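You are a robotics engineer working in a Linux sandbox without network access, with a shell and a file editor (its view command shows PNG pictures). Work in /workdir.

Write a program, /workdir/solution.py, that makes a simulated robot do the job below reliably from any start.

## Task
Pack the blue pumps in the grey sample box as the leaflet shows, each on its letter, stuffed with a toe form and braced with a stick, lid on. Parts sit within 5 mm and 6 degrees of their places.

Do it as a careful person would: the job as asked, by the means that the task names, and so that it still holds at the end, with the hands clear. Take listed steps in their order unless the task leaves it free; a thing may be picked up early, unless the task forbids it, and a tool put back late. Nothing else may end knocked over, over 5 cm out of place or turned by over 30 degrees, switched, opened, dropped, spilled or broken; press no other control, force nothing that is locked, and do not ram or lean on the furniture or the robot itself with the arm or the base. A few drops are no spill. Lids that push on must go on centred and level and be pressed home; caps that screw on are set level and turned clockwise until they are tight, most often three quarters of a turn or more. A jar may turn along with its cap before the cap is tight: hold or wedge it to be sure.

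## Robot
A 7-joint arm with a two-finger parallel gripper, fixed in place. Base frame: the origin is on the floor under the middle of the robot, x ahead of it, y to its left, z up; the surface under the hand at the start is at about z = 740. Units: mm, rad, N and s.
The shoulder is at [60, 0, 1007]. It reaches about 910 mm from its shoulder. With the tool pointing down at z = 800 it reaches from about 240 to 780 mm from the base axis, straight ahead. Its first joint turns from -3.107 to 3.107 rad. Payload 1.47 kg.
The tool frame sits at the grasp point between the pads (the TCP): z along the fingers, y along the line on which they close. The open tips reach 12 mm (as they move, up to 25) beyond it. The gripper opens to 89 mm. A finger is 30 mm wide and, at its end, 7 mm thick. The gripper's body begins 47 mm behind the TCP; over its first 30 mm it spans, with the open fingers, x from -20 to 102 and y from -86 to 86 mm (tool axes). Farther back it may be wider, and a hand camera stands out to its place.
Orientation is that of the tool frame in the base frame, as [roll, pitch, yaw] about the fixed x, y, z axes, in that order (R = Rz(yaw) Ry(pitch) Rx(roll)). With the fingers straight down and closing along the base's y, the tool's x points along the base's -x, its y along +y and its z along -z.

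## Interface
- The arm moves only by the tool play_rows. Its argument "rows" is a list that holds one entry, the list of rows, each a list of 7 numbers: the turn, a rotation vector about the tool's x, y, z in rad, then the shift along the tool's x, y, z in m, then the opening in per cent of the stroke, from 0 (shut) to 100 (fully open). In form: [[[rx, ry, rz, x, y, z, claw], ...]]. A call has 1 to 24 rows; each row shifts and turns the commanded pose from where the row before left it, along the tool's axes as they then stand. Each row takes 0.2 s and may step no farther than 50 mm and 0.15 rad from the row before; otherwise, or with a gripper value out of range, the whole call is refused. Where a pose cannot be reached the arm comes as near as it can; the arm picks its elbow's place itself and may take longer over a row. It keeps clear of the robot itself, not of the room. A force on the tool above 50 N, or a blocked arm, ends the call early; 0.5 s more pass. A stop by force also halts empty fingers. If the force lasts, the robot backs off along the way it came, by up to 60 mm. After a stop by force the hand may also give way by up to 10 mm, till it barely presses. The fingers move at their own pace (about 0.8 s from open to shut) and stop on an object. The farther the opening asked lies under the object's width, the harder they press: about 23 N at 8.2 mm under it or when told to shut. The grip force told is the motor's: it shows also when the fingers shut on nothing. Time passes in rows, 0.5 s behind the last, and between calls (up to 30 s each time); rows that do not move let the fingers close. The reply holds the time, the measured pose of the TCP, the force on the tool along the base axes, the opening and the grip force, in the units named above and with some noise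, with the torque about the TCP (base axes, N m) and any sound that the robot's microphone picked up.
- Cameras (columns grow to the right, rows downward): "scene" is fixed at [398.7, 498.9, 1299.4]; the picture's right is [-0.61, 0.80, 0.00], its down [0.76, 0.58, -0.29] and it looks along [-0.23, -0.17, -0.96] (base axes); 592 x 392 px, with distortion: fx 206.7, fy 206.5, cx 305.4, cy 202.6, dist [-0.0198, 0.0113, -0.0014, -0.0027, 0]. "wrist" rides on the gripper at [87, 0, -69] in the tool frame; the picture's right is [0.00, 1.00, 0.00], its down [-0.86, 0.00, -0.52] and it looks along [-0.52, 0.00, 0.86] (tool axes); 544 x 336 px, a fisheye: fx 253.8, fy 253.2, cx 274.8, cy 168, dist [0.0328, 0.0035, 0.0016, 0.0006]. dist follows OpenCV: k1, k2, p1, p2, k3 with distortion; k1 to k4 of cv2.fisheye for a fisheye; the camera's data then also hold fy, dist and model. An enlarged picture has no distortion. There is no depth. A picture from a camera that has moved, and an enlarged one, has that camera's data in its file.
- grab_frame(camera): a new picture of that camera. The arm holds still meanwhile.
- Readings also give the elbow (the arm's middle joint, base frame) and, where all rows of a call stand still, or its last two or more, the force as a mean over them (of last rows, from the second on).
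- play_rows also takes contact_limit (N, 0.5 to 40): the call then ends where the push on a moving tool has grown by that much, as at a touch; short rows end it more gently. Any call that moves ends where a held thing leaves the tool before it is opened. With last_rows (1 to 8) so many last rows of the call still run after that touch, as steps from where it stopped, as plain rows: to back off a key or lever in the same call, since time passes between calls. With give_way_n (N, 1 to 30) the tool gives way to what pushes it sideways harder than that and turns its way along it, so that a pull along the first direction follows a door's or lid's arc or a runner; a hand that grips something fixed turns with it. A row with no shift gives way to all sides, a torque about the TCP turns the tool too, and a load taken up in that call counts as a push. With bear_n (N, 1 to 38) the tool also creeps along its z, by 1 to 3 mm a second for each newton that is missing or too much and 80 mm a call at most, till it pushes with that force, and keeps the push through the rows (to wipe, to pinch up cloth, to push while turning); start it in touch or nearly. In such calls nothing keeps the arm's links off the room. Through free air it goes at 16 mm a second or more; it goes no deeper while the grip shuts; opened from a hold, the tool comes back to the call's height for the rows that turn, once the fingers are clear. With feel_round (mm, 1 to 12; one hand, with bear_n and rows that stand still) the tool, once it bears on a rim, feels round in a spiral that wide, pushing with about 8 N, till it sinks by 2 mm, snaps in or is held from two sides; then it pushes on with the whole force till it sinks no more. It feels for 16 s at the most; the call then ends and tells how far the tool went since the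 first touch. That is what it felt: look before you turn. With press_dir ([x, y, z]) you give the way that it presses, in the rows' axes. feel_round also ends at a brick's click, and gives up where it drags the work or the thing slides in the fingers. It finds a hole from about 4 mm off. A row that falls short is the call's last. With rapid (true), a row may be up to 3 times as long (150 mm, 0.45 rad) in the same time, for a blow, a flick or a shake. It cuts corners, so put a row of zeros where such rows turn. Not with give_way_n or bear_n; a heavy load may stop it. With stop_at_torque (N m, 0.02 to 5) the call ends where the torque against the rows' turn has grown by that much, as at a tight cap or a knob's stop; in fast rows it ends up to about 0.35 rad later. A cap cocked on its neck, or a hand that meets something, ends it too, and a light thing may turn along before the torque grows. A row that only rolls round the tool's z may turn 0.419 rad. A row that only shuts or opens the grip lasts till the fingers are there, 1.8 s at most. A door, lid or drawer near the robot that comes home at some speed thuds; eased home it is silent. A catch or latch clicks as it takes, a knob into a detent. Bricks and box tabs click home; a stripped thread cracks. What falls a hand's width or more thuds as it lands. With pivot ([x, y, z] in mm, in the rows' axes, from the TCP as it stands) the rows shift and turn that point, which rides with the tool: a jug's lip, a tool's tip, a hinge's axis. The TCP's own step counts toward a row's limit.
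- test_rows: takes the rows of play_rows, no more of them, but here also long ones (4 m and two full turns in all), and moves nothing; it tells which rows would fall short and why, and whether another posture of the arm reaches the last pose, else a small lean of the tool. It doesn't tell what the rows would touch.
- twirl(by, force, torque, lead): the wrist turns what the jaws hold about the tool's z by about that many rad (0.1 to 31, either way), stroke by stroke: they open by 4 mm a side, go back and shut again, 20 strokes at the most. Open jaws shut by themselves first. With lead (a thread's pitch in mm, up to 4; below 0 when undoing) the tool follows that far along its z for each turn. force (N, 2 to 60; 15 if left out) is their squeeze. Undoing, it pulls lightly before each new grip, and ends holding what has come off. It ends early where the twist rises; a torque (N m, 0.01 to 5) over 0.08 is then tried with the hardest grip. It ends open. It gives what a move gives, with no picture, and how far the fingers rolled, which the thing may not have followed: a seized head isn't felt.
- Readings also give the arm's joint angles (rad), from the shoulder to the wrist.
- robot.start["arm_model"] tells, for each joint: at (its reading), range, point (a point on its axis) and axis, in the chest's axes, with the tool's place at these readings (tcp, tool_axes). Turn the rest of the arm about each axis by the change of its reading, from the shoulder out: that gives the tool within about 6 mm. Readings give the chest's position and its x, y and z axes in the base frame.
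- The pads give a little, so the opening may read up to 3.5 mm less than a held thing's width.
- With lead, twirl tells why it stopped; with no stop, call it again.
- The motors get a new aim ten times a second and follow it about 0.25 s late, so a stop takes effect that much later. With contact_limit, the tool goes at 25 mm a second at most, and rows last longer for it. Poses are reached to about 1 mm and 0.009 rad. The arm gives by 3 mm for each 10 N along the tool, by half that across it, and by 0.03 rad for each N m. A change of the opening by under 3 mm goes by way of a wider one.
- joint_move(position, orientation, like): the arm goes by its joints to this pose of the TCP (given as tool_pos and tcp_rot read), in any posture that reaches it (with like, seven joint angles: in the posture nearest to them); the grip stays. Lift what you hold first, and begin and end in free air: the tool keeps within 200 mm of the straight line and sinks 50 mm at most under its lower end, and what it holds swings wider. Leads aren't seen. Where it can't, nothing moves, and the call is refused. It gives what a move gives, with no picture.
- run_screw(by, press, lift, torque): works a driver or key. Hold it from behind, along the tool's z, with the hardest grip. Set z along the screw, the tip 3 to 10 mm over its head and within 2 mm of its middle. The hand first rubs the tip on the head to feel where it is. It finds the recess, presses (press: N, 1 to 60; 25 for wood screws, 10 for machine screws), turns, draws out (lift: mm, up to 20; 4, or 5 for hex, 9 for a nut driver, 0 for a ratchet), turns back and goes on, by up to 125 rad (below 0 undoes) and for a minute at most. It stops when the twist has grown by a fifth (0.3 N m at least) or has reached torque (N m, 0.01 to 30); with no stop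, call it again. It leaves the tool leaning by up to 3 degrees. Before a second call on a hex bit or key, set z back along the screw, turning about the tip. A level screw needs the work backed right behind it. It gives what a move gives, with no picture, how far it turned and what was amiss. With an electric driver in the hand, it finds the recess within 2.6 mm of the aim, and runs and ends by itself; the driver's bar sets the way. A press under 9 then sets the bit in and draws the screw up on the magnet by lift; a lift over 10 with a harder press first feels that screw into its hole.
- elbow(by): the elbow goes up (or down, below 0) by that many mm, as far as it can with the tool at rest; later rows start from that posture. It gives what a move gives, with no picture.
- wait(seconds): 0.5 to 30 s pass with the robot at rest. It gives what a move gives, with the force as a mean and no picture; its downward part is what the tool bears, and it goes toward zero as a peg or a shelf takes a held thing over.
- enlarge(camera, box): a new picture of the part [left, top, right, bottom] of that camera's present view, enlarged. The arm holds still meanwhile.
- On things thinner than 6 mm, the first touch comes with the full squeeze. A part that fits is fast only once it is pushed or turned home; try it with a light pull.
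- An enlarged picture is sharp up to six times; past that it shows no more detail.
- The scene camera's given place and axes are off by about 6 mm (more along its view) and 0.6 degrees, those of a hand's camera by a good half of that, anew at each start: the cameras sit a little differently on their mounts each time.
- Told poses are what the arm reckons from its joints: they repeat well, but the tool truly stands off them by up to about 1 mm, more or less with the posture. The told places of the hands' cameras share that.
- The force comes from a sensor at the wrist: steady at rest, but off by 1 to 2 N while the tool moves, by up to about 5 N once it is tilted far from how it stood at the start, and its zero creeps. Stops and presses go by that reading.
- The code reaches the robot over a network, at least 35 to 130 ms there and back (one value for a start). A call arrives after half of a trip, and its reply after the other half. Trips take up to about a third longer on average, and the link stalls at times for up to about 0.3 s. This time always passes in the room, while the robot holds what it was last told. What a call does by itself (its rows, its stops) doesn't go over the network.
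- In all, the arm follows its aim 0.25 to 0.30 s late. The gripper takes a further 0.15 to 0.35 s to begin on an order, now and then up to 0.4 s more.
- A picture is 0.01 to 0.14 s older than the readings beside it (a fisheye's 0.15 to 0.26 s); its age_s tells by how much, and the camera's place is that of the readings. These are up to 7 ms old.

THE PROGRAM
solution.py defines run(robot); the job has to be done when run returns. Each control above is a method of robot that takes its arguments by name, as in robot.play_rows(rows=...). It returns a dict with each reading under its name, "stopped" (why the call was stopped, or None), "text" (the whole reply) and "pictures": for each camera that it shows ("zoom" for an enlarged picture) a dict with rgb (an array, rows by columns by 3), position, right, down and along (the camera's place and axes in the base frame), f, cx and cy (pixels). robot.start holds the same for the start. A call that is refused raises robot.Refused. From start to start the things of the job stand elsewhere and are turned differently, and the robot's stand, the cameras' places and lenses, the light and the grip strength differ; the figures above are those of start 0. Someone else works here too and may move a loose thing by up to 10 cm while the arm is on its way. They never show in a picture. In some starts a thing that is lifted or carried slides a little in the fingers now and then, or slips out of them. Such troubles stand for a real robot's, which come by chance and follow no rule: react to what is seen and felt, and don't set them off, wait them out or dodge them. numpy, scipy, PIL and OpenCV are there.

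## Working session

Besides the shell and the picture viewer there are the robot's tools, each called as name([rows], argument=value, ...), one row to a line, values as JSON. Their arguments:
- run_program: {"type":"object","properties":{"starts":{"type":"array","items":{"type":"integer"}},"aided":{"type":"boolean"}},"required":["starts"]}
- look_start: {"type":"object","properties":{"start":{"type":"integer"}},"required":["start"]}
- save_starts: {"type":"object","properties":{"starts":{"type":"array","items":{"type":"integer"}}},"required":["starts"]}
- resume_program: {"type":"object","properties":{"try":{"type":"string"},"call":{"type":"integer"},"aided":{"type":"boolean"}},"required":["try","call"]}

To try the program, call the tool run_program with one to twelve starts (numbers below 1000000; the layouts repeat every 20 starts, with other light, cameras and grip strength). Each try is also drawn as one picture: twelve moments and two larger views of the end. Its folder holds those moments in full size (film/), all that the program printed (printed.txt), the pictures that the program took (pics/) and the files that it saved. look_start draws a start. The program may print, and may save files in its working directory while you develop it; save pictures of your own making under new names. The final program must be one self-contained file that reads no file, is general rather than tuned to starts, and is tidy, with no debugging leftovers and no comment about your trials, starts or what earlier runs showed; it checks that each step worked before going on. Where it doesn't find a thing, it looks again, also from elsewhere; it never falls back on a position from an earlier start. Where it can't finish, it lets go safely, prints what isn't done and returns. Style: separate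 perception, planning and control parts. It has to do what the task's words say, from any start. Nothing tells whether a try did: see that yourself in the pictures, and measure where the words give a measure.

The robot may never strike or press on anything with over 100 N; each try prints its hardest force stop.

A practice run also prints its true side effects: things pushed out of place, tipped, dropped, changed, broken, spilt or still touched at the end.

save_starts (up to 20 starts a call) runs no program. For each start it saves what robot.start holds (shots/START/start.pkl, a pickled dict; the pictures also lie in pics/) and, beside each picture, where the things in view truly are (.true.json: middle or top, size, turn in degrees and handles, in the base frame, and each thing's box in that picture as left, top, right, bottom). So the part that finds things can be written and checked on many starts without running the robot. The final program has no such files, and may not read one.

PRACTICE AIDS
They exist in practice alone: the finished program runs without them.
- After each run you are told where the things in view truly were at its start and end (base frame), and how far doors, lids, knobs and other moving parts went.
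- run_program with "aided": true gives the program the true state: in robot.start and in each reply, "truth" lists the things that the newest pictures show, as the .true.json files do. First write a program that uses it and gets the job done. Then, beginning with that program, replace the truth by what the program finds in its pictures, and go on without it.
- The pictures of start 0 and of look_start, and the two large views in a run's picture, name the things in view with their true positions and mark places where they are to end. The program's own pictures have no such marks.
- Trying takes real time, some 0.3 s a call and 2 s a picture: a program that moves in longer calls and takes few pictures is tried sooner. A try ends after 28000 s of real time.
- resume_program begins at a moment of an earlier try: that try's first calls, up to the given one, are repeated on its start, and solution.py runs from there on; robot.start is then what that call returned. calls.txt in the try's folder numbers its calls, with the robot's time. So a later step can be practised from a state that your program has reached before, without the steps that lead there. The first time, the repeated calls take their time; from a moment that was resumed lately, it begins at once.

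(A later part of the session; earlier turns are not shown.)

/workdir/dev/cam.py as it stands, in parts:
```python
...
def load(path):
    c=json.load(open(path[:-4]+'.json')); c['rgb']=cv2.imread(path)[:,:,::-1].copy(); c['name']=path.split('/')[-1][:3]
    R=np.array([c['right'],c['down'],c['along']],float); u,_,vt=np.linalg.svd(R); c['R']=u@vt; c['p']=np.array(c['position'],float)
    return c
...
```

```bash
cd /workdir; cat dev/f_box.py dev/f_shoe.py dev/f_form.py dev/f_st.py
```

```text
exec(open('/workdir/dev/off.py').read())
V=calviews()
PX=np.array([0,4,12,24,36,55,75,95,115,130,145,160,175,190,210,241.])
def box(x):
    L,W,H,t,fz,bx,bz,px,py,pw,pl,pd,x0,y0=x[:14]
    p=sheet([centred(L,W,0),centred(L,W,H),centred(L-2*t,W-2*t,H),centred(L-2*t,W-2*t,fz)],['charcoal','rim','lining'],True)+fan(centred(L-2*t,W-2*t,fz),'floor')
    e=W/2-t; xe=L/2-t
    p+=sheet([[(bx,-e,fz),(bx,0,fz),(bx,e,fz)],[(bx,-e,bz),(bx,0,bz),(bx,e,bz)]],'lining')
    for s in (1,-1):
        p+=sheet([rectangle(bx,xe,*sorted((0,s*e)),bz),centred(pw,pl,bz,px,s*py),centred(pw,pl,bz-pd,px,s*py)],['floor','lining'],True)+fan(centred(pw,pl,bz-pd,px,s*py),'floor')
    a,b=x[14:30],x[30:46]
    pr=sheet([np.c_[PX-120.5,a,PX*0+fz+.1],np.c_[PX-120.5,-b,PX*0+fz+.1]],'print')
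    p+=moved(pr,shift(x0,y0))+moved(pr,shift(x0,-y0)@turn(z=np.pi)@np.diag([1,-1,1,1]))
    return [(p,shift(x[46],x[47],740)@turn(z=x[48]))]
a=[1,10,20,24,25,23,20,19,18,23,28,30,29,25,16,.3]; b=[1,10,20,24,25,23,21,21,22,29,37,40,39,33,19,.3]
x0=[316,184,94,2.5,2.7,109,60,133,42,35,58,10,-23.6,46]+a+b+[505,15,-np.pi/2]
sig=[1,1,1,.5,1,3,8,3,3,3,3,4,2,2]+[3]*32+[2,2,.02]
vs=[V[n] for n in ('006','011','015','020','024','029','033')]
x=shapefit(box,x0,sig,vs,widths=(5,4,3,2,1.5,1,1))
print(dict(zip('L,W,H,t,fz,bx,bz,px,py,pw,pl,pd,x0,y0'.split(','),x.round(1).tolist()))); print(x[14:30].round(1).tolist(),x[30:46].round(1).tolist(),x[46:],np.degrees(x[48]))
it=[(Shape(p),T) for p,T in box(x)]
save('a',grid([draw(v,it,sc=2,crop=640) for v in (vs[0],vs[2],vs[4],vs[5])],2))
exec(open('/workdir/dev/off.py').read())
V=calviews()
# sole: x, left, right, z
SX=np.array([-116,-111,-100,-85,-70,-55,-42,-26,-10,4,20,36,55.,74])
sole=np.array([[7,7,42],[16,16,42],[23,23,42],[25,25,41.7],[24,24,40.7],[22,22,38],[21,21,34],[20,21,28],[19,22,21.5],[21,28,16],[26,35,11],[29,39,7.5],[28,38,5.5],[24,32,5.]],float)
# cup columns back->front: bottom(x,y,z) bulge(x,y,z) rim(x,y,z)
cup=np.array([[-117,0,38,-122,0,58,-117,0,81],[-113,14,38,-117,17,58,-113,15,80],[-101,24,38,-103,27,57,-101,25,76],[-85,26,38,-85,30,55,-85,28,68],[-65,24,35,-65,28,46,-65,27,55],[-44,21.5,30,-44,22.5,35,-44,22.5,39]],float)
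# vamp rings: xs, xt, left, right, zb, zt, fullness
vamp=np.array([[4,49,22,29,15,42,.75],[30,58,30,40,7,38,.75],[48,66,31,41,4,35,.75],[68,76,27,36,3,31,.8],[88,90,18.5,24,3,24,.8],[108,108,8,11,3,16,.8],[122,122,.6,.6,4,7,.8]],float)
disc=np.array([11.5,-4,11.8]); heel=np.array([-96,9,-94,17.])
def pump(sole,cup,vamp,disc,heel):
    l=np.c_[SX,sole[:,0],sole[:,2]]; r=np.c_[SX,-sole[:,1],sole[:,2]]; d=[0,0,4.5]
    p=sheet([l-d,l,r,r-d,l-d],'black')
    c=cup.reshape(-1,3,3).copy(); c[0,:,1]=0; c=np.concatenate([c[:0:-1]*[1,-1,1],c]).transpose(1,0,2)
    inw=unit(np.c_[np.minimum(c[2][:,0],-90)*0+np.maximum(c[2][:,0],-92)-c[2][:,0],-c[2][:,1],0*c[2][:,0]])
    p+=sheet([c[0],c[1],c[2]-[0,0,2],c[2],c[2]+inw*2.5,c[1]+inw*2.5,c[0]+inw*2.5+[0,0,4]],['black','black','blue','blue','blue','blue'])
    a=np.linspace(0,np.pi,13); rings=[]
    for xs,xt,L,R,zb,zt,f in vamp:
        s=np.sin(a).clip(0)**f; k=np.cos(a); k=np.sign(k)*np.abs(k)**f
        rings.append(np.c_[xs+(xt-xs)*s,(L-R)/2+(L+R)/2*k,zb+(zt-zb)*s])
    rings[0][:,1]+=np.cos(a)*0+np.sin(2*a)*disc[3]
    inner=[q+unit(np.c_[0*a,q[:,1].mean()-q[:,1],(q[:,2].min()-q[:,2])*.8])*2 for q in rings[:4]]
    p+=sheet([*inner[::-1],*rings],['black']*3+['blue']*7)+fan(inner[3],'black')
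    a=np.linspace(0,2*np.pi,16,endpoint=False); x=disc[0]+disc[2]*np.cos(a)
    p+=fan(np.c_[x,disc[1]+disc[2]*np.sin(a),np.interp(disc[0],SX,sole[:,2])+.6-(x-disc[0])*disc[4]],'white')
    a=a[::2]
    p+=tube([np.c_[xx+rr*np.cos(a),rr*np.sin(a),a*0+z] for xx,rr,z in ((heel[0],heel[1],0),(heel[0],heel[1]+2,18),(heel[2],heel[3],37))],'blue')
    return p
disc=np.r_[disc,5,.31]
parts=[sole,cup,vamp,disc,heel]; sz=np.cumsum([p.size for p in parts])
def un(x): return [q.reshape(p.shape) for q,p in zip(np.split(x[:sz[-1]],sz[:-1]),parts)]
def build(x):
    p=pump(*un(x)); e=x[sz[-1]:]
    return [(p,shift(e[0],e[1],740)@turn(z=e[2])),(moved(p,np.diag([1,-1,1,1.])),shift(e[3],e[4],740)@turn(z=e[5]))]
x0=np.r_[np.concatenate([p.ravel() for p in parts]),473,-314,-np.pi/2,374,-314,-np.pi/2]
sv=np.ones_like(vamp)*2.5; sv[:,6]=.1; sv[1:,:2]=1.5
sig=np.r_[np.tile([1.5,1.5,.4],len(SX)),np.ones(cup.size)*2,sv.ravel(),[2,2,1,3,.02],[3,2,3,3],.5,.3,.003,1,1,.02]
names=['038','043','049','054','060','065','071','076','082','087','093','098','104','109']
vs=[V[n] for n in names]
sig[sz[-1]+1]=.05;x0[sz[-1]+4]=-314;sig[sz[-1]+4]=.05
x=shapefit(build,x0,sig,vs,widths=(4,3,3,2,2,1.5,1,1))
for q in un(x): print((q.round(1) if q.shape!=vamp.shape else q.round(2)).tolist())
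print(x[sz[-1]:],np.degrees(x[sz[-1]:][[2,5]])); np.save('dev/shoe.npy',x)
it=[(Shape(p),T) for p,T in build(x)]
save('a',grid([draw(V[n],it,sc=2,crop=620) for n in ('054','065','076','104')],2))
exec(open('/workdir/dev/off.py').read())
V=calviews()
def form(x):
    xr,xn,xl,xf,lw,sw,z0,zf,z1,f=x[:10]; A=x[10:15]; H=x[15:20]; Z=x[20:25]
    a=np.linspace(0,np.pi,11); s=np.sin(a).clip(0)**f; k=np.sign(np.cos(a))*np.abs(np.cos(a))**f
    p=tube([np.c_[0*a+xx,w*k,z+(h-z)*s] for xx,w,h,z in zip(np.linspace(xr,xn,5),A,H,Z*0)],'pulp')
    p+=block(xl,xr,-sw,sw,z0,zf,'lining')
    for sg in (1,-1): p+=block(xl,xf,*sorted((sg*sw,sg*lw)),z0,z1,'lining','white')
    return p
def build(x):
    p=form(x); e=x[25:]
    return [(p,shift(e[0],e[1],740)@turn(z=e[2])),(p,shift(e[3],e[4],740)@turn(z=e[5]))]
x0=np.r_[-12,31,-31,-10,10.5,6,10,18,31,.9,24.5,24,21.5,17,9.5,27,26,23,18,11,0,0,0,0,0,562,-329,-np.pi/2,575,-245,rad(-80)]
sig=np.r_[2,2,2,1,1.5,1.5,4,4,1,.1,[2]*10,[.01]*5,1,.3,.02,1,1,.02]
names=['039','044','050','055','061','066','072','077','083','088','094','099']
vs=[V[n] for n in names]
x=shapefit(build,x0,sig,vs,widths=(4,3,3,2,1.5,1,1,.7))
print(dict(zip('xr,xn,xl,xf,lw,sw,z0,zf,z1,f'.split(','),x.round(2).tolist())),x[10:20],x[25:],np.degrees(x[[27,30]]))
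it=[(Shape(p),T) for p,T in build(x)]
ims=[draw(V[n],it[k:k+1],sc=2,crop=400) for n,k in (('055',0),('066',0),('072',1),('077',1),('094',0),('099',0))]
def divider(x):
    L,W,H,t=x[:4]
    return [(block(-L/2,L/2,-t/2,t/2,0,H,'kraft','cut')+block(L/2-t,L/2,-W/2,-t/2,0,H,'kraft','cut')+block(-L/2,-L/2+t,t/2,W/2,0,H,'kraft','cut'),shift(x[4],x[5],740)@turn(z=x[6]))]
vs=[V[n] for n in ('006','011','015','020','024','029','033')]
x=shapefit(divider,[259,56,70,2.5,361,6,rad(-89)],[2,2,1,1,2,2,.02],vs,widths=(3,2,1,1,.7)); print('div',x,np.degrees(x[6]))
ims+=[draw(V['024'],[(Shape(p),T) for p,T in divider(x)],sc=2,crop=400)]
def sachet(x):
    L,W,H,c,b0,b1,zs=x[:7]
    def ring(i,z):
        l,w=L/2-i,W/2-i
        return np.array([(l,w-c),(l-c,w),(b1,w),(b0,w),(c-l,w),(-l,w-c),(-l,c-w),(c-l,-w),(b0,-w),(b1,-w),(l-c,-w),(l,c-w)])@np.eye(2,3)+[0,0,z]
    p=tube([ring(2,0),ring(0,zs),ring(0,H-zs),ring(2,H)],'white')
    p+=fan(rectangle(b0,b1,2-W/2,W/2-2,H+.1),'band')
    return [(p,shift(x[7],x[8],740)@turn(z=x[9]))]
vs=[V[n] for n in ('038','043','049','060','065','076','082','087','093','083','077')]
x=shapefit(sachet,[50,30,16,3,-7,7,3,550,-403,rad(21)],[1,1,.5,2,3,3,2,1,1,.02],vs,widths=(3,2,1,1,.7)); print('sachet',x,np.degrees(x[9]))
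ims+=[draw(V[n],[(Shape(p),T) for p,T in sachet(x)],sc=3,crop=400) for n in ('077','060')]
save('a',grid(ims,3))
exec(open('/workdir/dev/off.py').read())
V=calviews(); mount=np.array([-2.83,5.54,-9.17,.0018,.0042,.005])
def v7(n,run='007',kind='zoom'):
    c=pic(f'runs/{run}_start16/pics/{n}_{kind}.png'); c['cx']+=.5*(kind=='zoom'); c['cy']+=.5*(kind=='zoom'); return View(c,mount)
W={n:v7(n) for n in '023 024 028 029 039 044 049 055 056 060 066 067'.split()}
def tri(obs):
    A=np.zeros((3,3));b=np.zeros(3)
    for v,uv in obs: d=v.rays(np.array(uv,float)); M=np.eye(3)-np.outer(d,d); A+=M; b+=M@v.origin
    X=np.linalg.solve(A,b); return X,[round(float(np.linalg.norm(v.project(X)-uv)),1) for v,uv in obs]
s=1/.6
print('shelf L front',tri([(W['023'],np.array([104,146])*s),(W['044'],np.array([932-652,437-326])*s),(W['049'],np.array([1070-978,386-326])*s)]))
print('shelf R front',tri([(W['055'],np.array([1516-1304,521-326])*s),(W['066'],np.array([1182-978,813-652])*s)]))
print('shelf R back',tri([(W['055'],np.array([1413-1304,540-326])*s),(W['066'],np.array([1140-978,886-652])*s)]))
print('wall',W['023'].on_plane(np.array([[318,117],[200,170]])*s,740),W['066'].on_plane(np.array([[5,815-652]])*s,740))
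print('table corner',W['039'].on_plane(np.array([[386-326,405-326]])*s,740), V['082'].on_plane(np.array([[965-888,751-408]])/.75,740))
def st(x):
    xs,ys,z0,z1,xw=x
    return [(block(xs,xw,-ys,ys,z0,z1,'wood')+fan(rectangle(650,793,-210,210,z1+.5),'paper'),np.eye(4))]
vs=[W[n] for n in '023 024 028 029 044 049 055 056 066 067'.split()]+[V[n] for n in ('006','015','020','024','033')]
x=shapefit(st,[642,222,802,820,798],[5,5,5,3,3],vs,widths=(6,4,2,1)); print('shelf',x)
ims=[draw(W['023'],[(Shape(p),T) for p,T in st(x)])]
def rest(x):
    L,Wd,t,bx,bw,bz,sy,r,sz,sl=x[:10]; T=shift(x[10],x[11],740)@turn(z=x[12])
    p=block(-L/2,L/2,-Wd/2,Wd/2,0,t,'wood')
    for s in (1,-1): p+=block(s*bx-bw,s*bx+bw,-Wd/2,Wd/2,t,bz,'wood')
    a=np.linspace(0,2*np.pi,12,endpoint=False)
    k=tube([np.c_[a*0+e,r*np.cos(a),r*np.sin(a)] for e in (-sl,sl)],'cane')
    return [(p,T),(k,T@shift(0,sy,sz)),(k,T@shift(0,-sy,sz))]
vs=[W[n] for n in '055 056 060 066 067'.split()]+[V[n] for n in ('044','077','088')]
x=shapefit(rest,[170,76,4,50,4,14,21,3.5,19,75,685.5,-290,rad(-109)],[1,1,2,4,2,3,1,.5,.5,1,1,1,.02],vs,widths=(3,2,1,1)); print('rest',x)
ims+=[draw(W['056'],[(Shape(p),T) for p,T in rest(x)])]
def lid(x): return [(block(-x[0]/2,x[0]/2,-x[1]/2,x[1]/2,0,x[2],'charcoal'),shift(x[3],x[4],740)@turn(z=x[5]))]
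print('lid',shapefit(lid,[325,193,32,486,314,rad(-6)],[1,1,1,2,2,.02],[W[n] for n in '023 028 039 044 049'.split()],widths=(3,2,1,1),verbose=False))
# fingers
c=pic('runs/005_start16/pics/000_wrist.png'); S=pickle.load(open('shots/16/start.pkl','rb')); T=shift(*S['tool_pos']); T[:3,:3]=Rotation.from_euler('xyz',S['tcp_rot']).as_matrix()
CAM=inverse(T)@View(c).told; print(CAM.round(4).tolist())
vs=[v7(n) for n in '039 044 049 023'.split()]+[v7(n,'005','wrist') for n in '005 014 019 023 032'.split()]+[v7(n,'005') for n in '006 015 020 033'.split()]
for v in vs: v.told=CAM.copy(); v.remount(mount)
def fing(x):
    hw,tip,y0,t,ch,back,rw,rz,rt,dx,dy=x
    p=[]
    for s in (1,-1):
        o=np.array([(-hw,back),(-hw,tip-ch),(ch-hw,tip),(hw-ch,tip),(hw,tip-ch),(hw,back)])
        p+=tube([np.c_[o[:,0]+dx,o[:,0]*0+s*y+dy,o[:,1]] for y in (y0,y0+t)],'hand')
        p+=block(dx-rw,dx+rw,*sorted((s*(y0+t)+dy,s*(y0+rt)+dy)),back-8,rz,'hand')
    return [(p,np.eye(4))]
x=shapefit(fing,[15,12,44.45,7,2,-27,8,2,14,0,0],[1,1,1,1,1,3,3,4,1,1,1],vs,widths=(3,2,1,1,.5)); print('finger',x)
ims+=[draw(vs[0],[(Shape(p),T) for p,T in fing(x)]),draw(vs[4],[(Shape(p),T) for p,T in fing(x)])]
save('a',grid(ims,2))
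```

```bash
cd /workdir; ls shots/16 shots/16/pics start0 start0/pics; cat shots/16/pics/000_wrist.true.json | head -c 2500; ls dev/v
```

```text
shots/16:
pics
start.pkl

shots/16/pics:
000_scene.json
000_scene.png
000_scene.true.json
000_wrist.json
000_wrist.png
000_wrist.true.json

start0:
pics

start0/pics:
000_scene.json
000_scene.png
000_wrist.json
000_wrist.png
{"time_s": 0.0, "things": [{"name": "sample box", "centre": [505.0, 15.0, 787.0], "size": [316.0, 184.0, 94.0], "yaw": -90.0, "tilt": 0, "foot_top_z": [740.0, 834.0], "box": [269, 78, 484, 214]}, {"name": "sample box lid", "centre": [486.0, 314.0, 756.0], "size": [325.0, 193.0, 32.0], "yaw": -6.0, "tilt": 0, "foot_top_z": [740.0, 772.0], "box": [436, 30, 558, 207]}, {"name": "box divider", "centre": [361.0, 6.0, 775.0], "size": [259.0, 56.0, 70.0], "yaw": -89.0, "tilt": 0, "foot_top_z": [740.0, 810.0], "box": [283, 27, 466, 86]}, {"name": "left blue pump", "centre": [468.0, -314.0, 781.0], "size": [72.0, 244.0, 81.0], "yaw": -180.0, "tilt": 0, "foot_top_z": [740.0, 821.0], "box": [107, 91, 237, 154]}, {"name": "pulp toe form", "centre": [575.0, -245.0, 755.0], "size": [49.0, 62.0, 31.0], "yaw": -170.0, "tilt": 0, "foot_top_z": [740.0, 771.0], "box": [197, 157, 232, 183]}, {"name": "shoe stick", "centre": [666.0, -283.0, 759.0], "size": [7.0, 150.0, 7.0], "yaw": 161.0, "tilt": 9, "foot_top_z": [755.0, 763.0], "box": [164, 202, 237, 225]}, {"name": "right blue pump", "centre": [379.0, -314.0, 781.0], "size": [72.0, 244.0, 81.0], "yaw": -180.0, "tilt": 0, "foot_top_z": [740.0, 821.0], "box": [92, 34, 234, 95]}, {"name": "pulp toe form", "centre": [562.0, -329.0, 755.0], "size": [49.0, 62.0, 31.0], "yaw": -180.0, "tilt": 0, "foot_top_z": [740.0, 771.0], "box": [154, 151, 185, 178]}, {"name": "shoe stick", "centre":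 [706.0, -297.0, 759.0], "size": [7.0, 150.0, 7.0], "yaw": 161.0, "tilt": 9, "foot_top_z": [755.0, 763.0], "box": [190, 224, 225, 237]}, {"name": "drying sachet", "centre": [550.0, -403.0, 748.0], "size": [30.0, 50.0, 16.0], "yaw": -69.0, "tilt": 0, "foot_top_z": [740.0, 756.0], "box": [121, 146, 146, 174]}, {"name": "heel tip carton", "centre": [744.0, 319.0, 752.0], "size": [30.0, 52.0, 24.0], "yaw": 160.0, "tilt": 0, "foot_top_z": [740.0, 764.0], "box": [450, 219, 466, 237]}, {"name": "leaflet", "centre": [722.0, 0.0, 963.0], "size": [420.0, 145.0, 287.0], "yaw": -90.0, "tilt": 0, "foot_top_z": [820.0, 1107.0], "box": [222, 218, 484, 321]}, {"name": "stick rest", "centre": [685.0, -290.0, 750.0], "size": [170.0, 76.0, 20.0], "yaw": -109.0, "tilt": 0, "foot_top_z": [740.0, 760.0], "box": [160, 190, 244, 238]}]}a.png
b.png
c.png
m_scene0.png
m_scene1.png
m_wrist0.png
m_wrist1.png
```

View /workdir/start0/pics/000_scene.png

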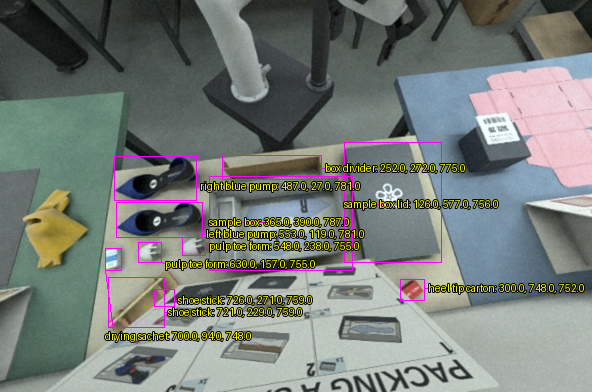

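```bash
cd /workdir; python3 -c "
import pickle,numpy as np
S=pickle.load(open('shots/16/start.pkl','rb'))
for k,v in S.items():
    if k=='pictures':
        for c,p in v.items(): print(c,{a:b for a,b in p.items() if a!='rgb'})
    else: print(k,':',v)
"; cat runs/005_start16/pics/000_wrist.json; head -c 1500 runs/006_start16/calls.txt; ls runs/006_start16 runs/006_start16/film; cat dev/truth.txt | head -40
```

```text
stopped : None
text : time: 0.0
tool_pos: [425.9, -135.1, 1050.9]
tcp_rot: [3.141, 0.0, -3.14]
ft_force: [0.0, 0.0, 0.0]
torque: [0.0, 0.0, 0.0]
gripper_width: 88.9
grip_force: 0.1
joint angles: [-1.752, -0.766, 0.995, 2.065, 0.621, 1.56, 2.218]
elbow: [136.0, 172.0, 1238.0]
chest position: [-0.1, -0.3, 1007.0]
chest axes: [[1.0, 0.0004, 0.0], [-0.0004, 1.0, 0.0], [0.0, 0.0, 1.0]]
time : 0.0
tool_pos : [425.9, -135.1, 1050.9]
tcp_rot : [3.141, 0.0, -3.14]
ft_force : [0.0, 0.0, 0.0]
torque : [0.0, 0.0, 0.0]
gripper_width : 88.9
grip_force : 0.1
joint angles : [-1.752, -0.766, 0.995, 2.065, 0.621, 1.56, 2.218]
elbow : [136.0, 172.0, 1238.0]
chest position : [-0.1, -0.3, 1007.0]
chest axes : [[1.0, 0.0004, 0.0], [-0.0004, 1.0, 0.0], [0.0, 0.0, 1.0]]
scene {'position': array([ 399.7, -496.7, 1300.2]), 'right': array([0.9964, 0.0853, 0.    ]), 'down': array([ 0.0698, -0.8143, -0.5762]), 'along': array([-0.0492,  0.5741, -0.8173]), 'f': 251.7, 'cx': 305.4, 'cy': 202.6, 'fy': 251.4, 'dist': array([-0.0198,  0.0113, -0.0014, -0.0027,  0.    ]), 'model': 'radial', 'age_s': 0.087}
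wrist {'position': array([ 338.3, -135.3, 1118.1]), 'right': array([-2.1e-03,  1.0e+00, -8.0e-04]), 'down': array([0.8563, 0.0022, 0.5166]), 'along': array([ 5.166e-01,  4.000e-04, -8.563e-01]), 'f': 253.8, 'cx': 274.8, 'cy': 168.0, 'fy': 253.2, 'dist': array([0.0328, 0.0035, 0.0016, 0.0006]), 'model': 'fisheye', 'age_s': 0.192}
arm_model : {'at': [-1.75301, -0.76603, 0.99554, 2.06472, 0.62081, 1.56067, 2.21901], 'range': [[-3.05433, 3.05433], [-2.02458, 2.05949], [-3.05433, 3.05433], [-0.05236, 3.15905], [-3.05433, 3.05433], [-1.65806, 3.10669], [-3.05433, 3.05433]], 'point': [[60.0, 0.0, 0.0], [60.0, 0.0, 0.0], [96.8, 199.8, 211.2], [136.4, 171.5, 231.0], [379.7, -74.5, 290.7], [379.7, -74.5, 290.7], [425.7, -135.1, 193.7]], 'axis': [[0.0, 0.0, 1.0], [0.9834, -0.1812, 0.0], [0.1256, 0.6818, 0.7207], [0.6446, 0.4961, -0.5817], [0.6044, -0.7966, -0.0097], [0.7967, 0.6044, 0.0], [0.0003, -0.0004, -1.0]], 'slides': [False, False, False, False, False, False, False], 'tcp': [425.7, -135.2, 43.9], 'tool_axes': [[-1.0, -0.0008, -0.0003], [-0.0008, 1.0, -0.0004], [0.0003, -0.0004, -1.0]]}
{"position": [338.3, -135.3, 1118.1], "right": [-0.0021, 1.0, -0.0008], "down": [0.8563, 0.0022, 0.5166], "along": [0.5166, 0.0004, -0.8563], "f": 253.8, "cx": 274.8, "cy": 168.0, "fy": 253.2, "dist": [0.0328, 0.0035, 0.0016, 0.0006], "model": "fisheye", "age_s": 0.192}1 5.5 s joint_move
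2 7.3 s play_rows
3 9.1 s play_rows
4 11.9 s play_rows
5 14.0 s play_rows
6 14.8 s play_rows
7 15.8 s play_rows
8 17.7 s play_rows
9 18.5 s play_rows
10 19.6 s play_rows
11 22.1 s play_rows
12 22.9 s play_rows
13 24.0 s play_rows
14 27.1 s play_rows
15 27.9 s play_rows
16 28.9 s play_rows
17 32.5 s play_rows
18 33.3 s play_rows
19 34.4 s play_rows
20 37.8 s play_rows
21 38.6 s play_rows
22 39.6 s play_rows
23 42.7 s play_rows
24 43.5 s play_rows
25 44.5 s play_rows
26 46.9 s play_rows
27 47.7 s play_rows
28 48.7 s play_rows
29 50.0 s play_rows
30 50.8 s play_rows
31 51.8 s play_rows
32 53.4 s play_rows
33 54.2 s play_rows
34 56.2 s play_rows
35 57.6 s play_rows
36 58.4 s play_rows
37 61.2 s play_rows
38 63.3 s play_rows
39 64.1 s play_rows
40 65.3 s play_rows
41 67.1 s play_rows
42 67.9 s play_rows
43 68.9 s play_rows
44 71.2 s play_rows
45 72.1 s play_rows
46 73.2 s play_rows
47 76.3 s play_rows
48 77.2 s play_rows
49 78.2 s play_rows
50 81.6 s play_rows
51 82.4 s play_rows
52 83.5 s play_rows
53 86.7 s play_rows
54 87.5 s play_rows
55 88.7 s play_rows
56 91.7 s play_rows
57 92.5 s play_rows
58 93.5 s play_rows
59 96.1 s play_rows
60 96.9 s play_rows
61 97.9 s play_rows
62 99.8 s play_rows
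63 100.6 s play_rows
64 101.6 s play_rows
65 103.1 s play_rows
66 104.0 s play_rows
67 105.9 s play_rows
68 107.3 s play_rows
69 108.1 s play_rows
70 111.0 s play_rows
71 113.0 s play_rows
72 113.9 s play_rows
73 114.9 s play_rows
74 117.4 s play_rows
75 118.2 s play_rowruns/006_start16:
calls.txt
film
film.png
out.txt
pics
printed.txt
solution.py

runs/006_start16/film:
00_0s.png
01_12s.png
02_23s.png
03_40s.png
04_53s.png
05_64s.png
06_76s.png
07_87s.png
08_97s.png
09_117s.png
10_133s.png
11_141s.png
0
    sample box [365.0, 390.0, 787.0] [316.0, 184.0, 94.0] -45.0 0
    sample box lid [126.0, 577.0, 756.0] [325.0, 193.0, 32.0] 44.0 0
    box divider [252.0, 272.0, 775.0] [259.0, 56.0, 70.0] -44.0 0
    left blue pump [553.0, 119.0, 781.0] [72.0, 244.0, 81.0] -136.0 0
    pulp toe form [548.0, 238.0, 755.0] [49.0, 62.0, 31.0] -130.0 0
    shoe stick [721.0, 229.0, 759.0] [7.0, 150.0, 7.0] -96.0 9
    right blue pump [487.0, 27.0, 781.0] [72.0, 244.0, 81.0] -131.0 0
    pulp toe form [630.0, 157.0, 755.0] [49.0, 62.0, 31.0] -135.0 0
    shoe stick [726.0, 271.0, 759.0] [7.0, 150.0, 7.0] -96.0 9
    drying sachet [700.0, 94.0, 748.0] [30.0, 50.0, 16.0] -37.0 0
    heel tip carton [300.0, 748.0, 752.0] [30.0, 52.0, 24.0] -111.0 0
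1
    sample box [522.0, -7.0, 787.0] [316.0, 184.0, 94.0] -90.0 0
    sample box lid [501.0, 333.0, 756.0] [325.0, 193.0, 32.0] 3.0 0
    box divider [360.0, 45.0, 775.0] [259.0, 56.0, 70.0] -93.0 0
    left blue pump [468.0, -314.0, 781.0] [72.0, 244.0, 81.0] -180.0 0
    pulp toe form [559.0, -215.0, 755.0] [49.0, 62.0, 31.0] -179.0 0
    shoe stick [635.0, -359.0, 759.0] [7.0, 150.0, 7.0] -166.0 9
    right blue pump [364.0, -326.0, 781.0] [72.0, 244.0, 81.0] 177.0 0
    pulp toe form [556.0, -334.0, 755.0] [49.0, 62.0, 31.0] -180.0 0
    shoe stick [675.0, -349.0, 759.0] [7.0, 150.0, 7.0] -166.0 9
    drying sachet [547.0, -405.0, 748.0] [30.0, 50.0, 16.0] -89.0 0
    heel tip carton [736.0, 248.0, 752.0] [30.0, 52.0, 24.0] -162.0 0
2
    sample box [520.0, 17.0, 787.0] [316.0, 184.0, 94.0] -84.0 0
    sample box lid [496.0, 322.0, 756.0] [325.0, 193.0, 32.0] -7.0 0
    box divider [355.0, 35.0, 775.0] [259.0, 56.0, 70.0] -93.0 0
    left blue pump [470.0, -320.0, 781.0] [72.0, 244.0, 81.0] 178.0 0
    pulp toe form [584.0, -228.0, 755.0] [49.0, 62.0, 31.0] 168.0 0
    shoe stick [674.0, -299.0, 759.0] [7.0, 150.0, 7.0] 165.0 9
    right blue pump [362.0, -311.0, 781.0] [72.0, 244.0, 81.0] 179.0 0
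    pulp toe form [577.0, -315.0, 755.0] [49.0, 62.0, 31.0] 167.0 0
    shoe stick [714.0, -310.0, 759.0] [7.0, 150.0, 7.0] 165.0 9
    drying sachet [564.0, -408.0, 748.0] [30.0, 50.0, 16.0] -76.0 0
    leaflet [722.0, 0.0, 963.0] [420.0, 145.0, 287.0] -90.0 0
3
    sample box [524.0, 9.0, 787.0] [316.0, 184.0, 94.0] -86.0 0
    sample box lid [510.0, 289.0, 756.0] [325.0, 193.0, 32.0] 1.0 0
    box divider [355.0, 30.0, 775.0] [259.0, 56.0, 70.0] -88.0 0
```

```bash
cd /workdir; ls runs/007_start16/film; python3 -c "
import pickle,numpy as np
from scipy.spatial.transform import Rotation as R
for s in range(20):
    S=pickle.load(open(f'shots/{s}/start.pkl','rb')); M=R.from_euler('xyz',S['tcp_rot']).as_matrix(); w=S['pictures']['wrist']
    print(s,S['tool_pos'],(M.T@(w['position']-S['tool_pos'])).round(1),(M.T@w['along']).round(3),w['f'],w['rgb'].shape,S['joint angles'],S['chest position'])
"; tail -c 1500 runs/007_start16/out.txt
```

```text
00_0s.png
01_5s.png
02_11s.png
03_17s.png
04_23s.png
05_29s.png
06_29s.png
07_34s.png
08_41s.png
09_49s.png
10_55s.png
11_56s.png
0 [56.9, 354.7, 1047.0] [ 86.5   0.4 -69.4] [-0.517 -0.     0.856] 253.8 (336, 544, 3) [1.576, -0.422, 0.002, 2.222, 0.0, 1.342, -1.564] [0.1, 0.1, 1007.0]
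1 [366.1, -284.0, 1094.6] [ 86.6  -0.3 -69.1] [-0.518 -0.     0.855] 253.8 (336, 544, 3) [-0.585, -0.206, -0.145, 1.892, -0.03, 1.454, 2.419] [0.1, 0.2, 1007.0]
2 [458.5, 62.5, 1045.8] [ 86.4  -0.3 -69.5] [-0.517 -0.     0.856] 253.8 (336, 544, 3) [0.874, -0.325, -0.62, 2.077, -0.192, 1.335, -2.817] [-0.0, 0.0, 1007.0]
3 [403.5, -227.3, 1062.3] [ 86.5   0.3 -69.2] [-0.517 -0.001  0.856] 253.8 (336, 544, 3) [-0.71, -0.23, 0.112, 2.009, 0.026, 1.361, 2.532] [-0.1, -0.2, 1007.0]
4 [329.4, 309.7, 1026.5] [ 87.    0.3 -69.3] [-0.516 -0.001  0.856] 253.8 (336, 544, 3) [0.827, -0.229, 0.024, 2.11, 0.005, 1.26, -2.292] [0.1, 0.1, 1006.8]
5 [294.5, 370.0, 1053.0] [ 86.3  -0.  -69.4] [-0.517 -0.001  0.856] 253.8 (336, 544, 3) [0.99, -0.141, 0.014, 1.948, 0.002, 1.333, -2.138] [-0.1, 0.0, 1007.0]
6 [437.7, 83.1, 1012.3] [ 86.4   0.3 -69.4] [-0.516 -0.001  0.856] 253.8 (336, 544, 3) [1.529, -0.723, -1.014, 2.182, -0.602, 1.424, -2.389] [0.0, -0.0, 1007.0]
7 [208.6, 452.5, 1105.5] [ 86.3  -0.2 -69.4] [-0.517  0.     0.856] 253.8 (336, 544, 3) [1.241, 0.003, 0.014, 1.639, 0.0, 1.499, -1.887] [0.0, 0.0, 1007.1]
8 [519.5, -50.0, 1009.1] [ 87.3  -0.4 -69.2] [-0.516 -0.     0.856] 253.8 (336, 544, 3) [1.641, -0.84, -1.295, 1.913, -0.801, 1.539, -2.637] [-0.0, 0.1, 1006.9]
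9 [471.6, -176.0, 1081.3] [ 86.9   0.  -69.2] [-0.518  0.001  0.855] 253.8 (336, 544, 3) [-0.717, -0.112, 0.293, 1.831, 0.033, 1.417, 2.71] [-0.1, -0.2, 1007.1]
10 [429.8, 129.8, 1046.5] [ 87.1  -0.  -69.1] [-0.516  0.002  0.856] 253.8 (336, 544, 3) [1.429, -0.513, -0.873, 2.096, -0.391, 1.408, -2.449] [-0.0, 0.1, 1007.0]
11 [372.7, -275.5, 1070.4] [ 86.7   0.2 -69.1] [-0.517  0.001  0.856] 253.8 (336, 544, 3) [-0.614, -0.215, -0.096, 1.97, -0.021, 1.381, 2.435] [0.0, -0.0, 1007.0]
12 [239.4, 269.7, 1043.1] [ 86.9  -0.2 -69.2] [-0.516 -0.     0.856] 253.8 (336, 544, 3) [0.988, -0.531, -0.002, 2.313, -0.002, 1.36, -2.155] [-0.2, 0.0, 1007.1]
13 [179.3, 492.9, 1043.1] [ 86.5  -0.  -69.1] [-0.518  0.     0.856] 253.8 (336, 544, 3) [1.314, 0.094, 0.019, 1.71, -0.002, 1.337, -1.806] [-0.2, 0.1, 1007.2]
14 [316.1, 351.5, 1009.1] [ 87.3   0.  -69.5] [-0.517 -0.     0.856] 253.8 (336, 544, 3) [0.932, -0.14, 0.009, 2.072, 0.002, 1.21, -2.201] [-0.1, 0.1, 1007.0]
15 [122.4, 384.6, 1028.9] [ 86.6  -0.3 -69. ] [-0.517 -0.001  0.856] 253.8 (336, 544, 3) [1.408, -0.3, 0.0, 2.169, 0.002, 1.272, -1.733] [-0.0, -0.2, 1007.0]
16 [425.9, -135.1, 1050.9] [ 87.6  -0.  -67.2] [-0.517 -0.001  0.856] 253.8 (336, 544, 3) [-1.752, -0.766, 0.995, 2.065, 0.621, 1.56, 2.218] [-0.1, -0.3, 1007.0]
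17 [383.5, 80.2, 1100.7] [ 89.4  -0.3 -67.8] [-0.517 -0.002  0.856] 253.8 (336, 544, 3) [1.412, -0.778, -0.738, 2.079, -0.494, 1.679, -2.361] [0.1, 0.1, 1006.9]
18 [387.6, 253.0, 1086.0] [ 86.7  -0.2 -69.3] [-0.517 -0.001  0.856] 253.8 (336, 544, 3) [0.719, -0.218, -0.052, 1.93, -0.012, 1.429, -2.471] [0.1, -0.1, 1007.1]
19 [390.8, -74.3, 1068.8] [ 86.7   0.4 -69.4] [-0.518 -0.     0.855] 253.8 (336, 544, 3) [-1.696, -1.044, 0.848, 2.129, 0.726, 1.789, 2.154] [-0.1, -0.2, 1007.0]tail: cannot open 'runs/007_start16/out.txt' for reading: No such file or directory
```

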